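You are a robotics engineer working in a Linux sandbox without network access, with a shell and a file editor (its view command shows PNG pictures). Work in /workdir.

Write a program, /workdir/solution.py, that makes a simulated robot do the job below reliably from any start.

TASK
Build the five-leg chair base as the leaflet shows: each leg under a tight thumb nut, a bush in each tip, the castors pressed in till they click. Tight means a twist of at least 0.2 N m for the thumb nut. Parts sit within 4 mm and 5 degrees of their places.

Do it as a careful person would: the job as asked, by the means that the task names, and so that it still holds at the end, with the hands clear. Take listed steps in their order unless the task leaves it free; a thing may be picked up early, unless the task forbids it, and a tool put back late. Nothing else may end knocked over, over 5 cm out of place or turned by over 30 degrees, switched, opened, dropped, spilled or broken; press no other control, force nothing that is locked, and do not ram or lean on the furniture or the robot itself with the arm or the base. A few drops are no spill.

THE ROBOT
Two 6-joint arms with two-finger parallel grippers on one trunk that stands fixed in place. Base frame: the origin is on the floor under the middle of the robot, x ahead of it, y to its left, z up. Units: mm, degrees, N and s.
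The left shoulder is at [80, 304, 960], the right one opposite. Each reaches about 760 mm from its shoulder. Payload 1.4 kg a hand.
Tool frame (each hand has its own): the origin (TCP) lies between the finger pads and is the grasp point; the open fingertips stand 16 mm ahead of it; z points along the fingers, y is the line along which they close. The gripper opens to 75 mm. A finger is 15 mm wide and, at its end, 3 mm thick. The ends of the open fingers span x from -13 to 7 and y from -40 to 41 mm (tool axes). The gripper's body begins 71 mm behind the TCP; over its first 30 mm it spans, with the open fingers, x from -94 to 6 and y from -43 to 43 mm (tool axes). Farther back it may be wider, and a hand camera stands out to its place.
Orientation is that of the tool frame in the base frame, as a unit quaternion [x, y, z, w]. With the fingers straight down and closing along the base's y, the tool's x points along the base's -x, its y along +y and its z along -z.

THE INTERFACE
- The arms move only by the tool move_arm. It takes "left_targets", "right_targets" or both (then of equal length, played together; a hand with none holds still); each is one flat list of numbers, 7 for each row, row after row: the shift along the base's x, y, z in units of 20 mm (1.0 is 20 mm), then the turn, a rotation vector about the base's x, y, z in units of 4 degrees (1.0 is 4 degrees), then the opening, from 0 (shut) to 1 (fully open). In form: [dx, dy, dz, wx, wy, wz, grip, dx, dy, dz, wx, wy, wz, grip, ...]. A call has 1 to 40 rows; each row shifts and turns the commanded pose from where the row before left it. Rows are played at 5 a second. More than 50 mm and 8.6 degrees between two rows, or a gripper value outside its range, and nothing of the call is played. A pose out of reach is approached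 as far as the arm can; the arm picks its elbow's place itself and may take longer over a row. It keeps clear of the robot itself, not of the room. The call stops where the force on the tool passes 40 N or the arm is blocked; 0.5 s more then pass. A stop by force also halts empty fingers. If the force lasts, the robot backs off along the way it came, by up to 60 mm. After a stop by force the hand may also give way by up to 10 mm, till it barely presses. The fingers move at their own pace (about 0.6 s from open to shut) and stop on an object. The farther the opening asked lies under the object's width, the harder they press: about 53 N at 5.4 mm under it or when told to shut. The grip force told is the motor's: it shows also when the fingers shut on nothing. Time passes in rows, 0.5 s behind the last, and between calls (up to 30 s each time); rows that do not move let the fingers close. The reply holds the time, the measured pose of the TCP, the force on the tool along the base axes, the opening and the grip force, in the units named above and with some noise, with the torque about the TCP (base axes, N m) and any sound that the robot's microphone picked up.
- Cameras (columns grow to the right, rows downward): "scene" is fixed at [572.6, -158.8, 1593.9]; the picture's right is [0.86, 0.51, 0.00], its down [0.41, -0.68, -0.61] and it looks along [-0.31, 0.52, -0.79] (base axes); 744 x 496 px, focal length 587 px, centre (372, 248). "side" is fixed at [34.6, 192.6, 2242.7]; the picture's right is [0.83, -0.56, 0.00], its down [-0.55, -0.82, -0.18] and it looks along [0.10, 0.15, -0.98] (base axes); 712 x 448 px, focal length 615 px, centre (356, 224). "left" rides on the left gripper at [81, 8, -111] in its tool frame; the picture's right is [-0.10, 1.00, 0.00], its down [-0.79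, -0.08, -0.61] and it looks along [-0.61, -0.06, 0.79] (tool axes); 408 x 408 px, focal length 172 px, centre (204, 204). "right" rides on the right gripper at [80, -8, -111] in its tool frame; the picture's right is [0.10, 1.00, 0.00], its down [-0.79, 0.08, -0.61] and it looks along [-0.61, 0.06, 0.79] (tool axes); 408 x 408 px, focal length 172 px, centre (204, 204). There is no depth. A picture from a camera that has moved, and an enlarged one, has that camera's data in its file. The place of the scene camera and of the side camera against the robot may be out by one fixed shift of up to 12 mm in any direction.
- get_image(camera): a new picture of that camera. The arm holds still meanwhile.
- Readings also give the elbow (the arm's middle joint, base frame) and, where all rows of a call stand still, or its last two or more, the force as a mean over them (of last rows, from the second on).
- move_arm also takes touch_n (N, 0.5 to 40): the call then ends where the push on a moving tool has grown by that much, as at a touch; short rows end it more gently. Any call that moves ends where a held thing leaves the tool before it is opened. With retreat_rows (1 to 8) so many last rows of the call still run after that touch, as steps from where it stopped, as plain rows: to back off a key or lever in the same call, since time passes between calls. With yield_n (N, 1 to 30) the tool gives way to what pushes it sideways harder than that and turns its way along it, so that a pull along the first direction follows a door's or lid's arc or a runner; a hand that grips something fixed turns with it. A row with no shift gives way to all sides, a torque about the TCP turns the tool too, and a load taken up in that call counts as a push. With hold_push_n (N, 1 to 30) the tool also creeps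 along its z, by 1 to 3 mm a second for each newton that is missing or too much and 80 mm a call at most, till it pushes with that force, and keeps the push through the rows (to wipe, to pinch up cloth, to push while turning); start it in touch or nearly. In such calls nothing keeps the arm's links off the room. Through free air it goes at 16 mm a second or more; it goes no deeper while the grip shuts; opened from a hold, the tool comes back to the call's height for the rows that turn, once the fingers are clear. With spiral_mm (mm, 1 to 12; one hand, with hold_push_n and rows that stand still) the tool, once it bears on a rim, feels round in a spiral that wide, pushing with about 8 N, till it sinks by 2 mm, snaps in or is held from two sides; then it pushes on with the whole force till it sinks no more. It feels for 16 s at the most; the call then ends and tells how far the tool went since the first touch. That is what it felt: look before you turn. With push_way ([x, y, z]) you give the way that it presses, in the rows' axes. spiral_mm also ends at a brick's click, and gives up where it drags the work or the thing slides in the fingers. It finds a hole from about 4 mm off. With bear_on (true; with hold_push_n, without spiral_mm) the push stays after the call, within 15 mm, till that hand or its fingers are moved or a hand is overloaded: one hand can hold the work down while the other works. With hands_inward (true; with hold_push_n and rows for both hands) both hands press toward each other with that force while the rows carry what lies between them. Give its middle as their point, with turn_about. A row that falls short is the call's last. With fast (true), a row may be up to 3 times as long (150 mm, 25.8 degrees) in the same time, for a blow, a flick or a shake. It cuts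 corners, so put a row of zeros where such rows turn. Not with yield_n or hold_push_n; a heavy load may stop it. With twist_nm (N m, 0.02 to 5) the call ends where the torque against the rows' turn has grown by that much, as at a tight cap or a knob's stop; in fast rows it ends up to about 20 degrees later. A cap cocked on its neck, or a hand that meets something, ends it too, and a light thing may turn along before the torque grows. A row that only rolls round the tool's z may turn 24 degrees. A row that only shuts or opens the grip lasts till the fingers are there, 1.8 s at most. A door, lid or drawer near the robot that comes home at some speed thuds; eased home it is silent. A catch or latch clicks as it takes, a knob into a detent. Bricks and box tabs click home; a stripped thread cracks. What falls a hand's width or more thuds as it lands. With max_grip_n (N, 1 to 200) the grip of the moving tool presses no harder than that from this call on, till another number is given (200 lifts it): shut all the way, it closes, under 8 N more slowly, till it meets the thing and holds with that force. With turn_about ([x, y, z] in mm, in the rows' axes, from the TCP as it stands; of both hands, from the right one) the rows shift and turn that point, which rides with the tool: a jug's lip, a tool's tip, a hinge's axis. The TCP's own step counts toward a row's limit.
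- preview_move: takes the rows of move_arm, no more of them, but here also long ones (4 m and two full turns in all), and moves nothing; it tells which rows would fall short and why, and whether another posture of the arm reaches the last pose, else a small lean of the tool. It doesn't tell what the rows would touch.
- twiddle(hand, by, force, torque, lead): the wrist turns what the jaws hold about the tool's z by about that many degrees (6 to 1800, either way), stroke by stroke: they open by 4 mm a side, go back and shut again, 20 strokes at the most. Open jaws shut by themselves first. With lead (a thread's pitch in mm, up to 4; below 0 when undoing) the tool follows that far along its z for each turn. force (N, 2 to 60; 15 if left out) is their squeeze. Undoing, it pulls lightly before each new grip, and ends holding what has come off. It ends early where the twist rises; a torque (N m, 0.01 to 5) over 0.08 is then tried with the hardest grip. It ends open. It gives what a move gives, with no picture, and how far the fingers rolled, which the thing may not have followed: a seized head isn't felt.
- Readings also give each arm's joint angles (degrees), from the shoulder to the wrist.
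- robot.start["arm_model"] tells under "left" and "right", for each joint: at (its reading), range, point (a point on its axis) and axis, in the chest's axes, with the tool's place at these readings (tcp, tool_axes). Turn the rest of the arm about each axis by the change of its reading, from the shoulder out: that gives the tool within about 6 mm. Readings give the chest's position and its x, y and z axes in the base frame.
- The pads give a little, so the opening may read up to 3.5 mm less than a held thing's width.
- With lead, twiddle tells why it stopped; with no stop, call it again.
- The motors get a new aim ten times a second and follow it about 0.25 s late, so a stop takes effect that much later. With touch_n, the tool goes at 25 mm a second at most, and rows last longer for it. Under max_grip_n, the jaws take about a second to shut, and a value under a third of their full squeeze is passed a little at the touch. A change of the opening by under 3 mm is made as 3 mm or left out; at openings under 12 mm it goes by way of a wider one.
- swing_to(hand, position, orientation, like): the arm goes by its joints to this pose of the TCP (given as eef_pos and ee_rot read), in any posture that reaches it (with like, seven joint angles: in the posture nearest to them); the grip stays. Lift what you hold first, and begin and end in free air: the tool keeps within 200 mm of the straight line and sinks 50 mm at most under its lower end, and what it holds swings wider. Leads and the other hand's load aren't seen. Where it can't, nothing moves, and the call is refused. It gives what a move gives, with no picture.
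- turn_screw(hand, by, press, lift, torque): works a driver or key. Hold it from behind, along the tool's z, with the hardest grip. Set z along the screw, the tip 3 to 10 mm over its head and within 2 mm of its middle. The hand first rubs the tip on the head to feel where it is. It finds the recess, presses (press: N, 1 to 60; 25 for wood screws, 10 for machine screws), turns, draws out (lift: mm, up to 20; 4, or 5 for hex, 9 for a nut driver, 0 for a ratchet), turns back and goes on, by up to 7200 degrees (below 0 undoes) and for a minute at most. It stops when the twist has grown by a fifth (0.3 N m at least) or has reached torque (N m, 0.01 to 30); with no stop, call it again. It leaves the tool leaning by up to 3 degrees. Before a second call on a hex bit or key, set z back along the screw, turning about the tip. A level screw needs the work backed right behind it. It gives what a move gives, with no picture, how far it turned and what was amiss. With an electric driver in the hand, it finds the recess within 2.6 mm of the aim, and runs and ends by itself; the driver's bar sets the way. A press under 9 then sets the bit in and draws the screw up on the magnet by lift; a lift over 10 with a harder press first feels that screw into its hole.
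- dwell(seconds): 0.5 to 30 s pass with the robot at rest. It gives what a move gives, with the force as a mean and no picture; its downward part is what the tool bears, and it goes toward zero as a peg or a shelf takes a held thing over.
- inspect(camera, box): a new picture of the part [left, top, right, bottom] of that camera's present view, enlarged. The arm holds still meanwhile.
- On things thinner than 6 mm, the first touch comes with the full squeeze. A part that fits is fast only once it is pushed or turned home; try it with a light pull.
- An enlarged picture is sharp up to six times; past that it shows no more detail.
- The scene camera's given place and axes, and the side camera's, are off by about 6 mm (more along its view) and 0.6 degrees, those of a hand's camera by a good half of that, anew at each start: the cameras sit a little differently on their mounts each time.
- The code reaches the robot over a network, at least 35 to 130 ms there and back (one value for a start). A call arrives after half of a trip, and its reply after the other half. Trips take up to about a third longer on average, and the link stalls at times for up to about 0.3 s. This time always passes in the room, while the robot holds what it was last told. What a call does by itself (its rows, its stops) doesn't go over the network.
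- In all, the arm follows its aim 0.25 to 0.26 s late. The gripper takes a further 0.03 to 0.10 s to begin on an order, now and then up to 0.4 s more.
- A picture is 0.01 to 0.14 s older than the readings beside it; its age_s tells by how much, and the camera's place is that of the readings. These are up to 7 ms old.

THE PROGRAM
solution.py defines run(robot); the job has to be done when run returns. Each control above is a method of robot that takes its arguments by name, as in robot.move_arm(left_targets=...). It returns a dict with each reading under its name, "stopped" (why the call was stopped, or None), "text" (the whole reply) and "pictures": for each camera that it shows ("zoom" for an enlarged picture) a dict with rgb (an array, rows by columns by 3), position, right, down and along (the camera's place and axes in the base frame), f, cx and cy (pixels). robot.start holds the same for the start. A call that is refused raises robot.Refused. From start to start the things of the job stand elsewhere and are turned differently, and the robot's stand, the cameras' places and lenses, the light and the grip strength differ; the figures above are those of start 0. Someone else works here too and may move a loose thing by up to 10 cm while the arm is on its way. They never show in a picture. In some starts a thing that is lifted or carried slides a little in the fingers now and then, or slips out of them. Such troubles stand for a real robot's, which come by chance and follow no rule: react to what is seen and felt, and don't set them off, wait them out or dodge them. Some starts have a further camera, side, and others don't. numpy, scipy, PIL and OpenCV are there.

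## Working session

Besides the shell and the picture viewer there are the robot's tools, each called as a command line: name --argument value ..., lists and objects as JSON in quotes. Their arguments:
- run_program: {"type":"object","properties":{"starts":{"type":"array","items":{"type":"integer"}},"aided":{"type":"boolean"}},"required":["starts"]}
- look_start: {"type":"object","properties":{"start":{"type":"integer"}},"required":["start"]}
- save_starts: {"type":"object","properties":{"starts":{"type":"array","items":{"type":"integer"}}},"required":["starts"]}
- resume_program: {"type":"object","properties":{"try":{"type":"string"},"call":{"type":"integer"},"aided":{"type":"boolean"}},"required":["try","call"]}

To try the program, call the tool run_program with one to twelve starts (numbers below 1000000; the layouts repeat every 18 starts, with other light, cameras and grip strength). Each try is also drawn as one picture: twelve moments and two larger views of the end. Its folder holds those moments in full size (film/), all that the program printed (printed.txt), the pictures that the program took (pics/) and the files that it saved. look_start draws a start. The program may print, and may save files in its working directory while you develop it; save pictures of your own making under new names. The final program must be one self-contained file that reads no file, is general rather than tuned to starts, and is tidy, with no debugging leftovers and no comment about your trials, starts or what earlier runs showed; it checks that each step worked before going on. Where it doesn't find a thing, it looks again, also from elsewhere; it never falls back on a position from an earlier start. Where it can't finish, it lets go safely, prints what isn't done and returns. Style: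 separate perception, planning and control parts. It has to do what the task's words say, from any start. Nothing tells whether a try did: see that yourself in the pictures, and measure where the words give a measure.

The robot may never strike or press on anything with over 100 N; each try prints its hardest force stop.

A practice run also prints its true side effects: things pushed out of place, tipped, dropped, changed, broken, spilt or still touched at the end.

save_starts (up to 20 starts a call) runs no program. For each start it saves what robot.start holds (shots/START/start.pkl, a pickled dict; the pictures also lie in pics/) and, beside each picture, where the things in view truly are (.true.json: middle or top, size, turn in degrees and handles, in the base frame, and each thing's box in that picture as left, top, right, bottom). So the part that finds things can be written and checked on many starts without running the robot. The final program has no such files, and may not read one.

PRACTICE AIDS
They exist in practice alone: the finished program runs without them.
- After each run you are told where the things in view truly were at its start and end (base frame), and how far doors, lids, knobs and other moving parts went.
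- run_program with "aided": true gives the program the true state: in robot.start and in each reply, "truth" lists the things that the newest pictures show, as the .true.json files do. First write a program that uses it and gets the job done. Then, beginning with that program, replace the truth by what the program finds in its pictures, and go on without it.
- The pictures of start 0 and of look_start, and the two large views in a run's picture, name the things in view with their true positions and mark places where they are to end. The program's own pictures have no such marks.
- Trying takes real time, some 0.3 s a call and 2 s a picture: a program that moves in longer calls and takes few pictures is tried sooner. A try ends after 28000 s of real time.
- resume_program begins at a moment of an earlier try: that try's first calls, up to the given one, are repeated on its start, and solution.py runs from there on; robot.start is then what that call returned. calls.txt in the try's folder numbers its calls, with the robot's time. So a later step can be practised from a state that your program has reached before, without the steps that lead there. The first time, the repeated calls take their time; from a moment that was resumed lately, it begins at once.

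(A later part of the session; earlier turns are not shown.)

```bash
cd /workdir && cat m/60_control.py m/70_looking.py
```

```text
# =============================================================================
# Control
# =============================================================================

class Arm:
    """One arm: its readings, its true pose and its moves.

    Friction makes a joint trail its command by LAG, and the arm's weight by BIAS, so
    every path is played with that much lead. Where a place has to be hit closely,
    all joints run one way over the last stretch, which leaves their friction known.
    """

    LAG = np.array([0.33, 1.3, 0.75, 0.62, 0.57, 0.53])
    BIAS = np.array([0.0, -0.2, -0.3, 0.1, 0.0, 0.0])
    STIFFNESS = np.array([80.0, 80.0, 80.0, 10.0, 10.0, 10.0])      # N m / rad
    LAST_STRETCH = 20.0
    ROW_SHIFT, ROW_TURN, MAX_ROWS = 48.0, 8.3, 40
    RESOLUTION = np.repeat([0.1, 0.01], 3)                          # of a row

    def __init__(self, robot, side, picture):
        self.robot, self.side, self.lens = robot, side, Lens(picture)
        self.take_readings(robot.start)
        self.command, self.grip = forward(side, self.joints), self.width
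        self.errors = ArmErrors(side, inverse(self.command) @ stated_camera_pose(picture))
        self.sense, self.correction = np.zeros(6), np.eye(4)
        self.aim = np.zeros(3)                  # how far off a goal round about here the arm has to be sent
        self.stretch = None                     # the joints at the end of the last approach, and their way
        self.load, self.hold = None, None       # the part in the fingers and its pose in the tool frame
        self.clicked = False
        self.anchor()

    # ---- readings and true poses

    def take_readings(self, reply):
        joints, position, quaternion, force, moment = (
            np.array(reply[f"{self.side}_{name}"], float)
            for name in ("joint angles", "eef_pos", "ee_rot", "contact_force", "moment"))
        joints = np.delete(joints, 2)
        pose = make_pose(position, Rotation.from_quat(quaternion).as_matrix())
        weights = np.array([1.0, 1.0, 1.0, 0.5, 0.5, 0.5])
        slopes = jacobian(self.side, joints) * weights[:, None]
        miss = difference(pose, forward(self.side, joints)) * weights
        self.joints = joints + np.linalg.solve(slopes.T @ slopes + np.eye(6), slopes.T @ miss)
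        self.force, self.moment = force, moment
        self.width, self.squeeze = reply[f"{self.side}_grip_width"], reply[f"{self.side}_finger_force"]

    def tool_at(self, joints):
        return self.correction @ self.errors.links(joints, self.sense)[-1]

    @property
    def tool(self):
        return self.tool_at(self.joints)

    def joints_for(self, tool):
        return within_limits(self.errors.joints_for(inverse(self.correction) @ tool))

    def correct(self, camera):
        """Takes the camera's fitted pose as the truth round about here."""
        self.correction = camera.pose @ inverse(self.tool @ self.errors.mount()) @ self.correction

    @property
    def load_pose(self):
        return self.tool @ self.hold

    def points(self):
        """Points on the hand and on what it holds (tool frame)."""
        load = transform(self.hold, self.load.shape.points[::3]) if self.load else np.zeros((0, 3))
        return np.r_[finger_points(self.width), hand_points(self.side, self.width), load]

    # ---- pictures

    def view(self, picture, camera=None):
        """A view of this arm's camera, in which the hand itself is hidden."""
        view = View(picture, camera or Camera(self.tool @ self.errors.mount()))
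        for corners in hand_hulls(self.width):
            view.hide(transform(view.camera.pose @ inverse(self.errors.mount()), corners), 1.0)
        return view

    def picture(self):
        return self.robot.get_image(camera=self.side)["pictures"][self.side]

    def look(self):
        return self.view(self.picture())

    def look_at(self, point, radius, camera=None):
        """An enlarged view round a point, or None where the camera does not cover it."""
        camera = camera or Camera(self.tool @ self.errors.mount())
        box = self.lens.box_round(transform(inverse(camera.pose), point), radius)
        return box and self.view(self.robot.inspect(camera=self.side, box=box)["pictures"]["zoom"], camera)

    # ---- moves

    def call(self, name, **options):
        reply = getattr(self.robot, name)(**options)
        self.take_readings(reply)
        self.clicked |= any(sound in reply["text"].partition("heard")[2] for sound in ("snap", "click"))
        return reply

    def send(self, commands, grip=None, **options):
        """Plays commanded joint angles, a row for each; returns why the arm was stopped, if it was."""
        self.grip = float(np.clip(self.grip if grip is None else grip, 0, FULL_OPENING))
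        rows, pace = [], 3 if options.get("fast") else 1
        for goal in forward(self.side, commands):
            step = difference(goal, self.command) / pace
            for left in range(int(max(length(step[:3]) / self.ROW_SHIFT, length(step[3:]) / self.ROW_TURN)) + 1, 0, -1):
                step = np.round(difference(goal, self.command) / left / self.RESOLUTION) * self.RESOLUTION
                self.command = nudge(step, self.command[:3, 3]) @ self.command
                rows.append(np.r_[step[:3] / 20, step[3:] / 4, self.grip / FULL_OPENING])
        for first in range(0, len(rows), self.MAX_ROWS):
            targets = np.concatenate(rows[first:first + self.MAX_ROWS]).tolist()
            stopped = self.call("move_arm", **{f"{self.side}_targets": targets}, **options)["stopped"]
            if stopped:
                self.anchor()
                if self.load and "left the tool" in stopped:
                    raise Trouble(f"the {self.load.kind} slipped out of the fingers")
                return stopped
        return None

    def anchor(self):
        """Sets the command anew to where the arm is, as a stop leaves it unknown."""
        goal, self.command = forward(self.side, within_limits(self.joints + self.BIAS)), forward(self.side, self.joints)
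        with contextlib.suppress(self.robot.Refused):
            self.call("swing_to", hand=self.side, position=goal[:3, 3].tolist(),
                      orientation=Rotation.from_matrix(goal[:3, :3]).as_quat().tolist(),
                      like=np.insert(self.joints, 2, 0).tolist())
            self.command = goal

    def lead(self, force, point=None):
        """How far the joints' commands must run ahead for a point on the tool (base frame) to push so."""
        return np.degrees(np.degrees(jacobian(self.side, self.joints, point)[:3].T @ force) / 1000 / self.STIFFNESS)

    def go(self, path, grip=None, rest=2, force=None, since=None, again=True):
        """Moves along a path of joint readings that leads on from here, or from since, pushing with that force."""
        commands, joints, run = [], self.joints if since is None else since, np.zeros(6)
        ahead = self.BIAS + (0 if force is None else self.lead(force))
        for target in path:
            step, joints = target - joints, target
            self.sense = np.clip(self.sense + step / 0.1, -1, 1)
            run = np.where(run * step < 0, 0, run) + step
            commands.append(target + ahead + self.LAG * np.clip(run / 0.05, -1, 1))
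        stopped = self.send(commands + commands[-1:] * rest, grip)
        if stopped and again and self.joints[2] < STRETCHED:
            self.go(path[length(path - self.joints).argmin():], grip, rest, force, again=False)
        elif stopped:
            raise Trouble(f"the {self.side} arm was {stopped}")

    def lift(self, height, step=8.0):
        self.go(self.line(raised(self.errors, self.tool, height), step))

    def push(self, goal, force, point=None, stir=0.0):
        """Aims for a goal close by, and pushes with that force besides; stir is a level force that goes once round."""
        joints = self.joints_for(goal)
        ways = np.sign(joints - self.joints) * (abs(joints - self.joints) > 0.3)
        self.sense = np.where(ways, ways, self.sense)
        turns = np.arange(0, 406, 45.0) if stir else []
        forces = [force + transform(turn_z(turn), [stir, 0, 0]) for turn in turns] + [force] * 3
        return self.send([joints + self.BIAS + self.LAG * ways + self.lead(each, point) for each in forces])

    def set_grip(self, grip, rows=3, **options):
        """Opens or shuts the fingers while the joints are left at ease."""
        return self.send([self.joints + self.BIAS] * rows, grip, **options)

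    def line(self, goal, step=12.0):
        """Joint readings along the straight line from the tool's true pose to the goal."""
        start = self.tool
        way = difference(goal, start)
        count = int(max(length(way[:3]), 4 * length(way[3:])) / step) + 1
        joints = self.joints_for(np.array([blend(start, goal, k / count) for k in range(count + 1)]))
        sense = np.clip(self.sense + (joints[-1] - joints[0]) / 0.1, -1, 1)
        return joints[1:] + ArmErrors.BACKLASH * sense

    def approach(self, goal, point, touching=False):
        """Brings a point (tool frame) straight down to its place at the goal; returns by how much it misses that."""
        target = transform(goal, point)
        end = self.joints_for(shift(*self.aim) @ goal)
        way = one_way_down(self.side, end, target, self.LAST_STRETCH)
        end = end + ArmErrors.BACKLASH * np.sign(way)
        self.go(np.r_[self.line(self.tool_at(end - way))[:-1], [end - way], np.linspace(end - way, end, 9)])
        self.stretch = end, way
        miss = transform(self.tool, point) - target
        self.aim -= 0.55 * np.clip(miss, -3, 3) * [1, 1, not touching]
        return miss

    def go_on(self):
        """Carries the last approach on by a step that the shoulder's friction cannot swallow."""
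        start, way = self.stretch
        self.stretch = start + way * 0.6 / max(way[1], 1.4), way
        self.go(np.linspace(start, self.stretch[0], 4)[1:], since=start)

    def lower(self, goal, point, tolerance=1.6):
        """Approaches a pose till the point (tool frame) lands close enough."""
        for spare in (0.0, 0.4, 0.9, 1.8):
            miss = self.approach(goal, point)
            if length(miss * [1, 1, 0.7]) < tolerance + spare:
                return
            if miss[2] > 9 - 3 * spare:
                break
        raise Trouble("the hand met something on its way down")

    def release(self, spare, lift):
        """Eases the joints, opens the fingers by that much and lifts them away."""
        self.set_grip(0, 2)
        self.load = None
        self.set_grip(self.width + spare)
        self.lift(lift)


# =============================================================================
# Control: moving the cameras about and keeping the scene up to date
# =============================================================================

PARKINGS = [{"left": 55, "right": -55}, {"left": 105, "right": -55}, {"left": 5, "right": -100}]
# Poses from which an arm learns its errors: reach, swing, height, roll, tilt, way of the tilt.
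TOUR = [(340, 0, 210, 0, 0, 0), (380, 22, 160, -70, 0, 0), (400, -18, 160, 70, 0, 0), (440, 0, 140, 20, 30, 0),
        (360, 12, 160, -30, 25, -90), (300, -12, 190, 40, 20, 90), (450, 0, 120, -60, 0, 0),
        (560, -8, 170, 0, 35, 0), (330, 0, 120, 0, 0, 0)]
TILE = 300.0


def close_ups(kind, pose):
    """The middles and radii of the close looks that tell the pose of a part."""
    if kind == "leg":
        return [(transform(pose, [x, 0, LEG_HEIGHT / 2]), 34) for x in (LEG_HOLE, LEG_SOCKET)]
    return [(transform(pose, MIDDLES[kind]), SIZES[kind] + 12)]


class Workshop:
    """The robot with its arms and cameras, and what it knows of the scene."""

    def __init__(self, robot):
        pictures = robot.start["pictures"]
        self.robot = robot
        self.arms = {side: Arm(robot, side, pictures[side]) for side in MIRROR}
        self.fixed = {name: (Lens(picture), Camera(stated_camera_pose(picture)))
                      for name, picture in pictures.items() if name not in MIRROR}
        self.parking, self.parked, self.scene = PARKINGS[0], set(), None

    # ---- getting about

    def travel(self, arm, tool, grip=None, rest=2):
        """Takes the tool to a pose by a free route, while the other arm keeps out of the way."""
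        self.park(*[other for other in self.arms.values() if other is not arm])
        self.parked.discard(arm.side)
        self._drive(arm, tool, grip, rest)

    def park(self, *arms):
        for arm in arms:
            if arm.side not in self.parked:
                self._drive(arm, hand_pose(arm.side, 240, self.parking[arm.side], 1010, tilt=5), None, 0)
                self.parked.add(arm.side)

    def _drive(self, arm, tool, grip, rest):
        arm.correction, arm.aim = np.eye(4), np.zeros(3)
        goal = arm.joints_for(tool)
        if self.scene is None:
            path = joint_line(arm.joints, goal)
        else:
            path = plan_route(arm.errors, arm.joints, goal, arm.points(), self.scene.relief())
        arm.go(path, grip, rest)

    # ---- first finding the work

    def fixed_view(self, name, picture=None):
        """A view of a fixed camera in which the arms are hidden."""
        picture = picture or self.robot.get_image(camera=name)["pictures"][name]
        return self.hide_arms(View(picture, self.fixed[name][1]))

    def hide_arms(self, view, but=None):
        for arm in self.arms.values():
            for corners in arm_hulls(arm.errors.links(arm.joints)) * (arm is not but):
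                view.hide(corners, 5)
        return view

    def locate(self):
        """Finds the hub, the board and the leaflet, parking the arms elsewhere if they hide them."""
        for self.parking in PARKINGS:
            self.parked.clear()
            self.park(*self.arms.values())
            views = [self.fixed_view(name) for name in self.fixed]
            found = [(view, *find_hub(view)) for view in views]
            view, hub, fit = max(found, key=lambda entry: entry[2].hits[entry[1]])
            if fit.support() > 0.6 and fit.seen[hub] > 250:
                board, fit = find_board(view, hub)
                if fit.support() > 0.5:
                    break
        else:
            raise Trouble("the hub and its board were not found")
        board.pose = board.pose @ turn_z(180 * (heading(board.pose[:3, 0]) ** 2 > 110 ** 2))
        hub.pose = shift(z=board.position[2] - hub.position[2]) @ hub.pose
        for other in views:
            if other is not view:
                find_camera(other, [board, hub], loosely(15, 1.5) ** 2)
        self.scene = Scene(board, hub, find_leaflet(views, board))

    def calibrate(self, arm, target):
        """Learns an arm's errors from its camera's views of the board and the hub."""
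        scene, good = self.scene, 0
        away = target - shoulder(arm.side)
        for number, (reach, swing, height, *turns) in enumerate(TOUR * 2):
            again = number >= len(TOUR)
            if again and good >= 7:
                break
            lean = np.clip((length(away[:2]) - 450) / 8, 0, 25) * (reach < 500)
            height += scene.level + 40 * again
            tool = hand_pose(arm.side, reach + 5 * lean, heading(away) + swing, height, *turns)
            tool = nudge(np.r_[0, 0, 0, lean * unit(np.cross(away, UP))], tool[:3, 3]) @ tool
            if scene.relief().gap(tool, arm.points(), 30) < 10:
                continue
            self.travel(arm, tool, FULL_OPENING, 3)
            good += self._sight(arm)
        if good < 4:
            raise Trouble(f"the {arm.side} hand's camera does not make out the board")

    def _sight(self, arm):
        picture, errors, hub = arm.picture(), arm.errors, self.scene.hub
        view = View(picture, Camera(errors.mount()))
        fit = Fit([view], [Body("fingers", np.eye(4), finger_shape(arm.width))], {view.camera: loosely(6, 1)})
        if fit.support() > 0.7:
            errors.learn(np.full(6, np.nan), np.zeros(6), view.camera.pose, fit.covariance(view.camera))
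        view, bodies, screens = arm.view(picture), [self.scene.board, hub], [self.scene.mount]
        self.hide_arms(view, but=arm)
        fit = find_camera(view, bodies, errors.camera_covariance(arm.joints, arm.sense), screens)
        if fit.support() < 0.5 or sum(fit.seen.values()) < 80:
            return False
        fit = Fit([view], bodies, {view.camera: loosely(5, 1), hub: sliding(0.5, 0.1)}, (4, 3, 2, 2), screens)
        errors.learn(arm.joints, arm.sense, view.camera.pose, fit.covariance(view.camera))
        return True

    def get_ready(self):
        self.locate()
        scene, (left, right) = self.scene, self.arms.values()
        self.calibrate(left, scene.hub.position)
        scene.mount.pose = left.errors.foot()
        scene.settle()
        right.errors.values[:3] = left.errors.values[:3]
        self.calibrate(right, transform(scene.board.pose, [-60, -290, 0]))

    # ---- finding the parts

    def tiles(self):
        """Middles of squares that cover the board and the table round it, the likeliest first."""
        places = [(x, y, 0) for y in (-170, -450, 320, 80) for x in (180, -110)]
        return list(transform(self.scene.board.pose, places))

    def survey(self, centres, half=TILE / 2, distance=380.0, asides=(-17, 17), thorough=False):
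        """Finds the loose parts in squares round the centres, from the fixed cameras and the nearer hand's."""
        views = []
        self.park(*self.arms.values())
        for centre, (name, (lens, camera)) in itertools.product(centres, self.fixed.items()):
            box = lens.box_round(transform(inverse(camera.pose), centre), 1.36 * half)
            if box:
                views.append(self.fixed_view(name, self.robot.inspect(camera=name, box=box)["pictures"]["zoom"]))
        for centre, aside in itertools.product(centres, asides):
            arm = min(self.arms.values(), key=lambda arm: length(centre - shoulder(arm.side)))
            tool = lookout(arm, centre, distance, aside, self.scene.relief())
            if tool is not None:
                self.travel(arm, tool, FULL_OPENING)
                wide = self.observe(arm)[0][0]
                views.append(arm.look_at(centre, 1.15 * half, wide.camera) or wide)
        for centre in centres:
            find_parts(views, self.scene, centre, half, thorough)
        self.scene.drop_phantoms()
        self.scene.surveyed = True

    # ---- close looks

    def observe(self, arm, free=None, spots=(), screens=()):
        """Fits the hand's camera and the free bodies to a wide view and to close ones of the spots."""
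        scene, free = self.scene, free or {}
        wide = arm.look()
        views = [wide] + [view for view in (arm.look_at(*spot, wide.camera) for spot in spots) if view]
        freedom = {wide.camera: np.linalg.cholesky(arm.errors.camera_covariance(arm.joints, arm.sense)), **free}
        bodies = list({body: None for body in [scene.board, scene.hub, *free]})
        screens, hub_before = [scene.mount, *scene.bodies(), *screens], scene.hub.pose
        if arm.load:
            screens.append(Body(arm.load.kind, arm.load_pose))
        fit = Fit([wide], bodies, freedom, screens=screens)
        if spots:
            fit = Fit(views, bodies, freedom, (10, 7, 5, 3, 2, 2), screens)
        scene.carry(scene.hub.pose @ inverse(hub_before), but=bodies)
        arm.correct(wide.camera)
        return views, fit

    def recheck(self, arm, part):
        """Looks at a loose part from close by and notes what is truly there; tells whether it is this part."""
        scene, before = self.scene, part.pose
        free = {part: sliding(4, 0 if stands(part.kind, part.pose) else 5)}
        views, _ = self.observe(arm, free, [(middle(part), SIZES[part.kind] + 12)])
        views = views if part.kind == "leg" else views[-1:]
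        scene.loose.remove(part)
        screens = [scene.mount, *scene.bodies()]
        found = refit(views, part, screens)
        if found.support < 0.7:
            floor = Relief(scene.level - BOARD_THICKNESS).plus([scene.board])
            place = transform(before, [LEG_HOLE, 0, 0] if part.kind == "leg" else MIDDLES[part.kind])
            other = identify(views, np.r_[place[:2], floor.top(place)], floor, screens)
            if other and other.merit > 1.15 * found.merit + 5:
                found = other
        if not believable(found, screens):
            return False
        if found.kind == part.kind:
            part.pose, part.merit, part.support = found.pose, max(part.merit, found.merit), found.support
            found = part
        scene.loose.append(found)
        return found is part

    def measure_hold(self, arm, least_support=0.45, guesses=(), views=None):
        """Notes how the part lies in the fingers."""
        views = views or self.observe(arm, spots=close_ups(arm.load.kind, arm.load_pose))[0]
        part = held_part(views, arm.load.kind, arm.tool, list(guesses) or [arm.hold], self.scene.bodies())
        if part.support < least_support:
            raise Trouble(f"the {part.kind} does not show in the fingers")
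        if part.support > 0.45:
            arm.hold = inverse(arm.tool) @ part.pose

    # ---- looks at the hub and its seats

    def watch_seat(self, arm, kind, place):
        """Looks closely at a seat and at the part over it or in it, and refits what bears that seat."""
        scene, seat = self.scene, self.scene.seat(kind, place)
        spots = close_ups(kind, arm.load_pose if arm.load else seat)
        if arm.load and kind != "leg":
            spots = [(transform(seat, TIPS[kind]) + (ENTRY[kind] + 8) * UP, 30)] + spots * (kind == "castor")
        bearers = [scene.fitted[other, place] for other in BEARERS[kind]]
        on_hub = [inverse(scene.hub.pose) @ body.pose for body in bearers]
        free = {scene.hub: sliding(2, 1), **{body: sliding(1.5, body.kind == "leg") for body in bearers}}
        views, fit = self.observe(arm, free, spots, [] if arm.load else [Body(kind, seat)])
        if fit.support(scene.hub) < 0.5:
            self.relocate_hub(arm)
            raise Trouble("the hub is not where it was")
        for body, before in zip(bearers, on_hub):
            if not scene.could_sit(body, place):
                body.pose = scene.hub.pose @ before if body.kind == "leg" else scene.seat(body.kind, place)
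            if arm.load and fit.seen[body] > 60 and fit.support(body) < 0.25:
                raise Trouble(f"the {body.kind} does not show under the {kind}")
        return views

    def examine(self, arm, kind, place):
        """Notes what the empty hand's camera shows in a seat: a fitted part, a loose one, or none."""
        scene, key = self.scene, (kind, place)
        scene.fitted.pop(key, None)
        scene.loose = [part for part in scene.loose if part.kind != kind or scene.place_under(kind, part.pose) != place]
        part = occupant(self.watch_seat(arm, kind, place), scene, kind, place)
        home = scene.is_home(kind, place, part.pose)
        if part.support < (0.4 if home and key in scene.fast else 0.55):
            return None
        if home and (key in scene.fast or kind in ("leg", "bush")):
            scene.fit(part, place)
        else:
            scene.loose.append(part)
        return part

    def visit(self, kind, place):
        """Examines a seat from one side and, unless its part is home, from the other."""
        scene, arm = self.scene, self.arms["left"]
        for aside in (22, -22):
            tool = lookout(arm, transform(scene.seat(kind, place), MIDDLES[kind]), 260, aside, scene.relief())
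            if tool is not None:
                self.travel(arm, tool, FULL_OPENING)
                self.examine(arm, kind, place)
            if (kind, place) in scene.fitted:
                return
        if not any(scene.place_under(kind, part.pose) == place for part in scene.supply(kind)):
            scene.fast.discard((kind, place))
            if kind == "castor":
                self.visit("bush", place)

    def relocate_hub(self, arm):
        """Finds the hub again from the hand above it, first near where it is thought to be."""
        scene, hub, view = self.scene, self.scene.hub, arm.look()
        for steps in (np.arange(-30, 31, 5.0), np.arange(-120, 121, 7.5)):
            x, y, turn = grid(steps, steps, np.arange(-35, 36, 1.5))
            poses = shift(x, y) @ hub.pose @ turn_z(turn)
            found, fit = best_of([view], "hub", poses, sliding(8, 3), 4, scene.loose)
            if fit.support() > (0.4 if scene.fitted else 0.55):
                scene.carry(found.pose @ inverse(hub.pose))
                return self.observe(arm, {hub: sliding(3, 2)})
        raise Trouble("the hub does not show")
```

```bash
cd /workdir && cat m/75_skills.py m/80_job.py
```

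```text
# =============================================================================
# Control: handling loose things
# =============================================================================

FULL_GRIP, LIGHT_GRIP = 200, 14     # N


class Handler:
    """Picks parts up, puts them down and slides things; each step is checked, and a failed one raises Trouble."""

    def __init__(self, shop):
        self.shop, self.scene = shop, shop.scene

    def _approach(self, move):
        """Looks at the part from over the move's first tool pose; returns how it lies off the plan, if not by much."""
        arm, part, planned = move.arm, move.part, move.part.pose
        tips = transform(move.tools[0], finger_points(move.opening))[:, 2].min()
        self.shop.travel(arm, raised(arm.errors, move.tools[0], part.points()[:, 2].max() - tips + 16), move.opening)
        place = self.scene.place_under(part.kind, part.pose)
        if place is not None:
            self.shop.watch_seat(arm, part.kind, place)
        elif not self.shop.recheck(arm, part):
            raise Trouble(f"the {part.kind} is not where it was")
        offset = difference(part.pose, planned)
        return part.pose @ inverse(planned) if length(offset[:3]) < 6 and length(offset[3:]) < 8 else None

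    def grasp(self, pick):
        """Shuts the fingers on a part and returns guesses at its hold; none if the pick must be planned anew."""
        arm, part, motion = pick.arm, pick.part, self._approach(pick)
        if motion is None:
            return []
        arm.lower(motion @ pick.tools[0], pick.pinch)
        arm.set_grip(0, max_grip_n=FULL_GRIP)
        if not -5 < arm.width - pick.width < 8:
            raise Trouble(f"the fingers missed the {part.kind}")
        as_it_lay = inverse(arm.tool) @ part.pose @ pick.twin
        slip = difference(as_it_lay @ inverse(pick.hold) @ shift(*pick.pinch), shift(*pick.pinch))
        squared = nudge(slip * [1, 0, 1, 0, 1, 0], pick.pinch) @ pick.hold
        self.scene.loose.remove(part)
        arm.load, arm.hold = part, squared
        return [squared, shift(y=-slip[1]) @ as_it_lay]

    def pick_up(self, arm, guesses):
        arm.lift(32, 5)
        self.shop.measure_hold(arm, guesses=guesses)

    def put_down(self, arm, pose):
        part = arm.load
        self.shop.travel(arm, shift(z=16) @ pose @ inverse(arm.hold))
        self.shop.measure_hold(arm, 0.0)
        arm.lower(pose @ inverse(arm.hold), transform(arm.hold, MIDDLES[part.kind]))
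        part.pose = arm.load_pose
        self.scene.loose.append(part)
        arm.release(16, 40)
        if not self.shop.recheck(arm, part):
            raise Trouble(f"the {part.kind} did not stay where it was put")

    def get_clear(self, arm):
        """Takes the hand up from wherever it is, and puts down what it carries."""
        arm.anchor()
        if arm.load:
            arm.set_grip(0, max_grip_n=FULL_GRIP)
            arm.load = arm.load if arm.width > 5 else None
        if not arm.load:
            arm.set_grip(arm.width + 12)
        arm.lift(max(self.scene.level + 110 - arm.tool[2, 3], 30))
        if arm.load:
            self.shop.measure_hold(arm, 0.0)
            self.put_down(arm, Planner(self.scene, [arm], arm.load.kind, [], True).destination(arm)[1])

    def drag(self, drag):
        """Bears lightly on a part with the shut fingertips and pulls it along."""
        arm, part, motion = drag.arm, drag.part, self._approach(drag)
        if motion is None:
            return
        start = shift(*transform(motion, middle(part)) - middle(part)) @ drag.tools[0]
        way, tip = drag.tools[-1, :3, 3] - drag.tools[0, :3, 3], FINGERTIP * UP
        arm.approach(shift(z=6) @ start, tip)
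        arm.approach(start, tip, touching=True)
        arm.go_on()
        arm.go(arm.line(shift(*way) @ arm.tool, 3), force=1.0 * unit(way) - 2 * UP)
        part.pose = shift(*way) @ part.pose
        arm.lift(30)
        if not self.shop.recheck(arm, part):
            raise Trouble(f"the {part.kind} did not follow the fingers")

    def shift_hub(self, arm, way):
        """Slides the hub with its jig, pulling no harder than it takes."""
        scene, shop, pinch = self.scene, self.shop, 12 * UP
        tool, width = hub_grasp(scene, arm, way)
        shop.travel(arm, shift(z=35) @ tool, width + 11)
        before = scene.hub.pose
        shop.observe(arm, {scene.hub: sliding(3, 1)}, [(transform(tool, pinch), 60)])
        arm.lower(scene.hub.pose @ inverse(before) @ tool, pinch)
        arm.set_grip(0, max_grip_n=FULL_GRIP)
        start, force = arm.tool, 4.0
        for _ in range(30):
            rest = (start[:3, 3] + way - arm.tool[:3, 3]) * [1, 1, 0]
            if rest @ unit(way) < 6 or arm.width < width - 9:
                break
            aim = shift(*way - rest + 8 * unit(rest)) @ start
            if arm.push(aim, force * unit(rest) + min(force, 10) * UP, transform(aim, pinch)):
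                break
            if length((start[:3, 3] + way - arm.tool[:3, 3])[:2]) > length(rest) - 3:
                force += 2
        arm.set_grip(0, 2)
        scene.carry(shift(*(arm.tool[:3, 3] - start[:3, 3]) * [1, 1, 0]))
        arm.release(11, 60)
        shop.relocate_hub(arm)


# =============================================================================
# Control: fitting the parts
# =============================================================================

# How far past the rim a part must have sunk to count as in, and the height from which it needs no more stirring.
WELL_IN = {"leg": 7.0, "nut": 2.4, "bush": 6.0, "castor": 7.5}
DEEP = {"leg": 7.5, "bush": 9.0, "castor": 9.0}


class Feeler:
    """The odds that the way in lies so far beside where it seems to be, given the pecks that have missed."""

    SPOTS = np.c_[(*grid(*[np.arange(-7, 7.1, 0.5)] * 2), np.zeros(29 ** 2))]

    def __init__(self, sight):
        along, across, _ = transform(turn_z(-heading(sight)), self.SPOTS).T
        self.odds = (1 + (along / 1.8) ** 2 + (across / 1.2) ** 2) ** -2

    def _catches(self, places):
        return np.exp(-(length(self.SPOTS[:, :2] - places[..., None, :2]) / 1.7) ** 2)

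    def aim(self):
        return self.SPOTS[(self._catches(self.SPOTS) @ self.odds).argmax()]

    def missed(self, place):
        self.odds = self.odds * (1 - 0.85 * self._catches(place))


class Seating:
    """Brings the part in an arm's fingers home at a place; pose is that of its seat, turned to suit the hand."""

    PECKS = 14
    PRESSES = (12, 20, 28, 36, 44)      # N
    SHOVES = (54, 64, 76)               # N; these end in a stop by force, so they have to be quick

    def __init__(self, shop, arm, place, pose):
        self.shop, self.scene, self.arm, self.place = shop, shop.scene, arm, place
        self.kind, self.first_hold, self.aside = arm.load.kind, arm.hold, np.zeros(3)
        turn = heading((inverse(self.scene.seat(self.kind, place)) @ pose)[:3, 0])
        self.twin, self.entered = turn_z(turn * (self.kind != "leg")), False

    @property
    def tip(self):
        """The part's tip in the tool frame."""
        return transform(self.arm.hold, TIPS[self.kind])

    def offset(self):
        return self.scene.offset(self.kind, self.place, self.arm.load_pose)

    def goal(self, height):
        """The tool's pose with the part at that height over its seat."""
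        seat = self.scene.seat(self.kind, self.place)
        return shift(*self.aside + height * UP) @ seat @ self.twin @ inverse(self.arm.hold)

    def enter(self):
        """Feels for the way in with light pecks, first where the camera has it and then round about."""
        arm, kind = self.arm, self.kind
        self.shop.travel(arm, self.goal(ENTRY[kind] + 30), rest=0)
        feeler = Feeler(transform(arm.tool, self.tip) - (arm.tool @ arm.errors.mount())[:3, 3])
        for number in range(self.PECKS):
            if number % 2 == 0:
                self._line_up()
            self.aside = feeler.aim()
            landing = self.aside + arm.approach(self.goal(ENTRY[kind] - 2), self.tip, touching=True)
            if self._gives_way():
                self.entered = True
                return
            feeler.missed(landing)
        raise Trouble(f"the {kind} does not find its way in")

    def _line_up(self):
        """Holds the part just over its stud or hole and measures both, again if they were not where expected."""
        arm, kind, self.aside = self.arm, self.kind, np.zeros(3)
        for _ in range(3):
            before = self.goal(ENTRY[kind] + 9)
            arm.approach(before, self.tip)
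            self.shop.measure_hold(arm, views=self.shop.watch_seat(arm, kind, self.place))
            slid = difference(inverse(arm.hold), inverse(self.first_hold))
            if length(slid[:3]) > 8 or length(slid[3:]) > 12:
                raise Trouble(f"the {kind} has slid in the fingers")
            off = difference(arm.tool, self.goal(ENTRY[kind] + 9))
            if length(self.offset()[:2]) < 4 and abs(off[2]) < 5 and length(off[3:]) < 3.5:
                return

    def _gives_way(self):
        """Goes on down as long as the part follows, and tells whether that takes it well in."""
        now = self.offset()[2]
        while True:
            self.arm.go_on()
            before, now = now, self.offset()[2]
            if now < ENTRY[self.kind] - WELL_IN[self.kind]:
                return True
            if now > before - 1.5:
                return False

    def _sink(self, height, force, stirs):
        """Pushes the part gently down to that height, stirring harder each time it catches; returns its height."""
        catches, now = 0, self.offset()[2]
        while now > height and catches <= stirs:
            tip = transform(self.arm.tool, self.tip)
            wiggle = about_upright(tip, 0.8 * catches * (-1) ** catches)
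            goal = wiggle @ self.goal(max(now - (5 if stirs else 3), -1))
            self.arm.push(goal, -(force + catches) * UP, tip, 1.2 * catches)
            before, now = now, self.offset()[2]
            if now > before - 1:
                catches += 1 if stirs and now > DEEP[self.kind] else stirs + 1
        return now

    def finish(self):
        """Brings home a part that has found its way in, lets go and checks it; it is never lifted out again."""
        arm, kind, key = self.arm, self.kind, (self.kind, self.place)
        arm.load, self.aside, whole = None, np.clip(self.offset(), -3, 3) * [1, 1, 0], True
        if kind == "nut":
            Screwing(self.scene, arm, self.place).run(np.clip(self.offset()[2], 0, 9))
            self.scene.fast.add(key)
        elif kind == "castor":
            self._sink(0.5, 3, 3)
            steep = angle_between(arm.tool[:3, 2], -UP) < PRESSING_TILT + 3
            whole = (steep or not self.entered) and self._swivel()
            if whole and (key in self.scene.fast or self._press()):
                self.scene.fast.add(key)
        else:
            self._swivel()
            self._sink(0.5, 3, 3)
        arm.release(12, 50 if kind == "castor" else 30)
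        if not self.shop.examine(arm, kind, self.place) or (whole and key not in self.scene.fitted):
            raise Trouble(f"the {kind} does not sit at its place")

    def _swivel(self):
        """Turns the part about its tip to the heading that it is to have, if the wrist goes that far."""
        arm = self.arm
        turn = 0 if self.kind in ROUND else wrap(difference(self.goal(0), arm.tool)[5] - heading(self.twin[:3, 0]))
        shares = np.linspace(0, 1, int(abs(turn) / 5) + 2)[1:]
        tools = about_upright(transform(arm.tool, self.tip), turn * shares) @ arm.tool
        if abs(arm.errors.joints_for(tools)[:, 5]).max() > JOINT_HIGH[5]:
            return False
        if abs(turn) > 1.5:
            arm.go(arm.joints_for(tools))
        return True

    def _press(self):
        """Presses a castor in ever harder till it clicks, and tells whether it did."""
        arm = self.arm
        ease, lead = arm.joints + arm.BIAS, arm.lead(-UP, arm.load_pose[:3, 3])
        arm.clicked = False
        for force in self.PRESSES + self.SHOVES:
            forces = [force] * 3 if force in self.PRESSES else [30] * 4 + [force] * 3
            arm.send(ease + np.outer(forces, lead), fast=force in self.SHOVES)
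            if arm.clicked or length(self.offset()) > 25:
                break
        arm.send([ease] * 3)
        return arm.clicked


class Screwing:
    """Runs a nut down its stud with a light grip, which slips when it bears, and tightens it with a hard one."""

    TIGHT = 0.5             # N m as the motors read it, which leaves room for their friction
    PITCH = 1.25
    GRASP_HEIGHT = 20.0     # of the TCP over the nut's foot

    def __init__(self, scene, arm, place):
        self.arm, self.seat = arm, scene.seat("nut", place)[:3, 3]

    def run(self, height):
        twists = []
        self.arm.set_grip(0, max_grip_n=LIGHT_GRIP)
        while height > -1.5:
            height -= self._stroke(2.0 * (not twists))
            twists.append(self.arm.moment[2])
            if len(twists) > 2 and height < 3.5 and twists[-1] > np.median(twists[:-1]) + 0.09:
                break
            self._regrip(max(height, 0), STROKE, LIGHT_GRIP)
        self._tighten()

    def _stroke(self, sink):
        """Turns the nut down as far as the wrist goes, and returns by how much it should have sunk."""
        arm, start = self.arm, self.arm.tool
        angle = STROKE + hand_roll(arm.side, start)
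        travel, shares = angle / 360 * self.PITCH, np.linspace(0, 1, int(abs(angle) / 8) + 2)[1:]
        tools = shift(z=-(travel + sink) * shares) @ about_upright(self.seat, -angle * shares) @ start
        arm.go(arm.joints_for(tools), force=np.zeros(3))
        return travel

    def _regrip(self, height, roll, grip):
        """Opens the fingers, rolls the hand back and takes the nut anew, with its foot at that height."""
        arm = self.arm
        arm.set_grip(38, 2)
        now = hand_roll(arm.side, arm.tool)
        rolls = heading(self.seat - shoulder(arm.side)) + np.linspace(now, roll, int(abs(roll - now) / 8) + 2)[1:]
        place = shift(*self.seat + (height + self.GRASP_HEIGHT) * UP)
        arm.go(arm.joints_for(place @ turn_z(rolls) @ FINGERS_DOWN @ shift(-Grasps.PAD_MIDDLE)))
        arm.set_grip(0, max_grip_n=grip)
        if not 20 < arm.width < 30:
            raise Trouble("the fingers missed the nut on its stud")

    def _tighten(self):
        arm = self.arm
        for _ in range(8):
            self._regrip(0, 30, FULL_GRIP)
            for lead in itertools.chain((3, 5, 7, 8, 9), itertools.repeat(10, 10)):
                arm.send([arm.joints_for(about_upright(self.seat, -lead) @ arm.tool) + arm.BIAS] * 4)
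                if arm.moment[2] > self.TIGHT and lead >= 7:
                    return
                if hand_roll(arm.side, arm.tool) < -60:
                    break
        raise Trouble("the nut does not get tight")


# =============================================================================
# The job
# =============================================================================

class Job:
    """Fits the parts kind by kind, and gets back to a known state after each trouble."""

    MOVES = 30              # at most, for each kind of part
    HUB_SHIFTS = 6
    SEARCHES = [(300.0, (-30, 30)), (240.0, (-35, 0, 35)), (340.0, (-10, 42))]      # distance and angles aside

    def __init__(self, robot):
        self.robot, self.shop = robot, Workshop(robot)
        self.arms = list(self.shop.arms.values())
        self.scene = self.handler = None
        self.failures = []          # tool poses of moves that went wrong
        self.seat = None            # kind and place at which a hand is at work
        self.counts = collections.Counter()

    def do(self):
        shop = self.shop
        shop.get_ready()
        self.scene, self.handler = shop.scene, Handler(shop)
        shop.survey(shop.tiles())
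        self.place_hub()
        self.work()
        for place in PLACES:
            if ("castor", place) in self.scene.fitted:
                self.seat = "castor", place
                self.attempt(shop.visit, *self.seat)
        self.work()

    def place_hub(self):
        while self.counts["hub"] < self.HUB_SHIFTS and (way := hub_goal(self.scene)) is not None:
            self.counts["hub"] += 1
            self.attempt(self.handler.shift_hub, self.shop.arms["left"], way)

    def work(self):
        """Goes on with the first kind of part that is still wanted somewhere, till there is none."""
        while kinds := [kind for kind in ORDER if self.scene.open_places(kind) and self.counts[kind] < self.MOVES]:
            self.counts[kinds[0]] += 1
            self.advance(kinds[0])

    def advance(self, kind):
        places = self.scene.open_places(kind)
        if kind == "castor":
            overhangs = self.scene.overhangs(self.scene.hub.pose)
            places = [place for place in places if overhangs[place] < SAFE_OVERHANG]
            if not places:
                self.place_hub()
        move = choose_move(self.scene, self.arms, kind, places or self.scene.open_places(kind), self.failures)
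        if move is None:
            self.search(kind)
        elif not self.attempt(self.carry_out, move):
            self.failures.append(move.tools[0])

    def carry_out(self, move):
        if isinstance(move, Drag):
            return self.handler.drag(move)
        arm, kind = move.arm, move.part.kind
        place = self.scene.place_under(kind, move.part.pose)
        self.seat = None if place is None else (kind, place)
        guesses = self.handler.grasp(move)
        if not guesses:
            return None
        if self.seat:
            return Seating(self.shop, arm, place, arm.load_pose).finish()
        self.handler.pick_up(arm, guesses)
        move.planner.relief = self.scene.relief()
        place, pose = move.planner.destination(arm)
        if place is None:
            return self.handler.put_down(arm, pose)
        self.seat, seating = (kind, place), Seating(self.shop, arm, place, pose)
        seating.enter()
        return seating.finish()

    def search(self, kind):
        """Looks into the open seats and over the whole table, each time from elsewhere; at last gives the kind up."""
        number = self.counts[kind, "searches"]
        self.counts[kind, "searches"] += 1
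        if number == len(self.SEARCHES):
            self.counts[kind] = self.MOVES
            return
        for place in self.scene.open_places(kind):
            self.attempt(self.shop.visit, kind, place)
        if self.scene.open_places(kind):
            self.attempt(self.shop.survey, self.shop.tiles(), TILE / 2, *self.SEARCHES[number], True)

    def attempt(self, step, *arguments):
        try:
            step(*arguments)
            return True
        except (Trouble, self.robot.Refused) as trouble:
            print(f"trouble: {trouble}")
            self.recover()
            return False
        finally:
            self.seat = None

    def recover(self):
        """Frees the hands, and looks again round where they were and at the seat they worked at."""
        shop, scene = self.shop, self.scene
        places = [np.r_[arm.tool[:2, 3], scene.level] for arm in self.arms if arm.side not in shop.parked]
        for _ in range(4):
            try:
                self.clear_hands()
                if self.seat:
                    shop.visit(*self.seat)
                for half, distance, asides, thorough in ((130, 330, (-17, 17), False), (170, 300, (-32, 32), True)):
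                    if not thorough or any(scene.missing(kind) > 0 for kind in ORDER):
                        shop.survey(places, half, distance, asides, thorough)
                return
            except (Trouble, self.robot.Refused) as trouble:
                print(f"trouble: {trouble}")
        raise Trouble("the hands do not get clear")

    def clear_hands(self):
        for arm in self.arms:
            if arm.side not in self.shop.parked:
                self.handler.get_clear(arm)

    def finish(self):
        """Leaves the hands empty and out of the way, and tells what is not done."""
        with contextlib.suppress(Trouble, self.robot.Refused):
            if any(arm.load for arm in self.arms):
                self.clear_hands()
        with contextlib.suppress(Trouble, self.robot.Refused):
            self.shop.park(*self.arms)
        fitted = collections.Counter(kind for kind, _ in (self.scene.fitted if self.scene else ()))
        for kind in ORDER:
            if fitted[kind] < len(PLACES):
                print(f"not done: {len(PLACES) - fitted[kind]} of the {len(PLACES)} places lack their {kind}")


def run(robot):
    job = Job(robot)
    try:
        job.do()
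    except (Trouble, robot.Refused) as trouble:
        print(f"gave up: {trouble}")
    job.finish()
```

```bash
cd /workdir && cat dev.py | head -80; cat build.py; ls runs | tail -30; ls runs/034_start37 | grep -v '^o[0-9]' | head -60; sed -n 1,60p x/*head* 2>/dev/null | head -80; ls x
```

```text
import glob,pickle,numpy as np,cv2,os,json,sys
from PIL import Image
_src=''.join(open(f).read() for f in sorted(glob.glob('/workdir/m/*.py')))+'\n'+open('/workdir/devrun.py').read()
_f='/workdir/v/_all.py';open(_f,'w').write(_src)
exec(compile(_src,_f,'exec'))
P=print
def save(ims,name='a',gamma=1,cols=99):
    rows=[side_by_side(ims[k:k+cols]) for k in range(0,len(ims),cols)];w=max(r.shape[1] for r in rows)
    im=np.vstack([np.pad(r,((0,0),(0,w-r.shape[1]),(0,0))) for r in rows])
    Image.fromarray((255*(im/255.)**gamma).astype(np.uint8)).save(f'/workdir/v/{name}.png')
def rundir(start,run='*'): return sorted(glob.glob(f'/workdir/runs/{run}_start{start}'))[-1]
def loadlog(run): return pickle.load(open(run+'/log.pkl','rb'))
def rd(f): return np.array(Image.open(f).convert('RGB'))
def truth_of(s):
    T={}
    for f in glob.glob(f'/workdir/shots/{s%18}/pics/*.true.json')+glob.glob(f'/workdir/shots/{s%18+18}/pics/*.true.json'):
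        for t in json.load(open(f))['things']: T[(t['name'],tuple(t['centre']))]=t
    return list(T.values())
def start_of(s): return pickle.load(open(f'/workdir/shots/{s}/start.pkl','rb'))
_cams={}
def mkview(d):
    v=View(d,_cams.setdefault(d['pose'].tobytes(),Camera(d['pose'])));v.hidden=d['hidden'];return v
def tiles_of(s):
    W,out=undump(sorted(glob.glob(f'/workdir/runs/*_start{s}/tiles.pkl'))[-1]);W.scene.settle();return W,out
_idx={};_logs={}
def pic(run,n):
    d=f'/workdir/runs/{run}'
    if run not in _idx:
        _logs[run]=loadlog(d);_idx[run]=[(f,json.load(open(f))) for f in glob.glob(d+'/pics/*.json') if 'true' not in f]
    base=0 if _logs[run][0][2]['time_s']<1 else min(int(f.split('ck_')[1][:-4]) for f in glob.glob(d+'/ck_*'))
    name,p=list(_logs[run][n-base][2]['pictures'].items())[0]
    f=min(_idx[run],key=lambda e:abs(np.array(e[1]['position'])-p['position']).sum()+abs(e[1]['f']-p['f'])+abs(e[1]['cx']-p['cx'])+abs(e[1]['cy']-p['cy'])+50*abs(e[1].get('age_s',0)-p.get('age_s',0)))[0]
    return dict(p,rgb=rd(f[:-4]+'png'))
def job_before(run,n):
    k=max(k for k in(int(f.split('ck_')[1][:-4]) for f in glob.glob(f'/workdir/runs/{run}/ck_*')) if k<=n)
    J=undump(f'/workdir/runs/{run}/ck_{k}.pkl');J.scene.settle();return J
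def views_at(run,n,side='left',J=None):
    "the views of the observation that ended at call n, with the arm as it was"
    J=J or job_before(run,n);pic(run,n);L=_logs[run];m=n
    base=0 if L[0][2]['time_s']<1 else min(int(f.split('ck_')[1][:-4]) for f in glob.glob(f'/workdir/runs/{run}/ck_*'))
    while L[m-base][0]!='get_image': m-=1
    side=L[m-base][1]['camera'];arm=J.shop.arms[side];k=m
    while 'left_eef_pos' not in L[k-base][2]: k-=1
    arm.take_readings(L[k-base][2]);arm.correction=np.eye(4)
    w=arm.view(pic(run,m));return J,arm,[w]+[arm.view(pic(run,k),w.camera) for k in range(m+1,n+1)]
import sys,glob,os
src=''.join(open(f).read() for f in sorted(glob.glob('/workdir/m/*.py')))
if len(sys.argv)>1: src+='\n'+open('/workdir/devrun.py').read()+'\n'+''.join(open(f).read()+'\n' for f in sys.argv[1:])
open('/workdir/solution.py','w').write(src)
compile(src,'solution.py','exec')
030_start2
030_start4
031_start2
031_start4
032_start2
032_start4
033_start0
033_start16
033_start17
033_start2
033_start4
033_start9
034_start36
034_start37
034_start39
034_start40
034_start42
034_start49
034_start51
034_start52
035_start36
035_start42
035_start52
036_start52
037_start52
038_start42
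038_start49
038_start52
039_start52
040_start37
calls.txt
ck_108.pkl
ck_127.pkl
ck_170.pkl
ck_204.pkl
ck_231.pkl
ck_279.pkl
ck_307.pkl
ck_394.pkl
ck_398.pkl
ck_401.pkl
ck_423.pkl
ck_510.pkl
ck_581.pkl
ck_604.pkl
ck_668.pkl
ck_701.pkl
ck_796.pkl
ck_884.pkl
ck_908.pkl
ck_932.pkl
ck_956.pkl
ck_990.pkl
film
film.png
log.pkl
out.txt
pics
printed.txt
solution.py
truth.pkl
hooks.py
j1.py
j2.py
j3.py
j4.py
j5.py
k1.py
o.py
old
s1.py
```

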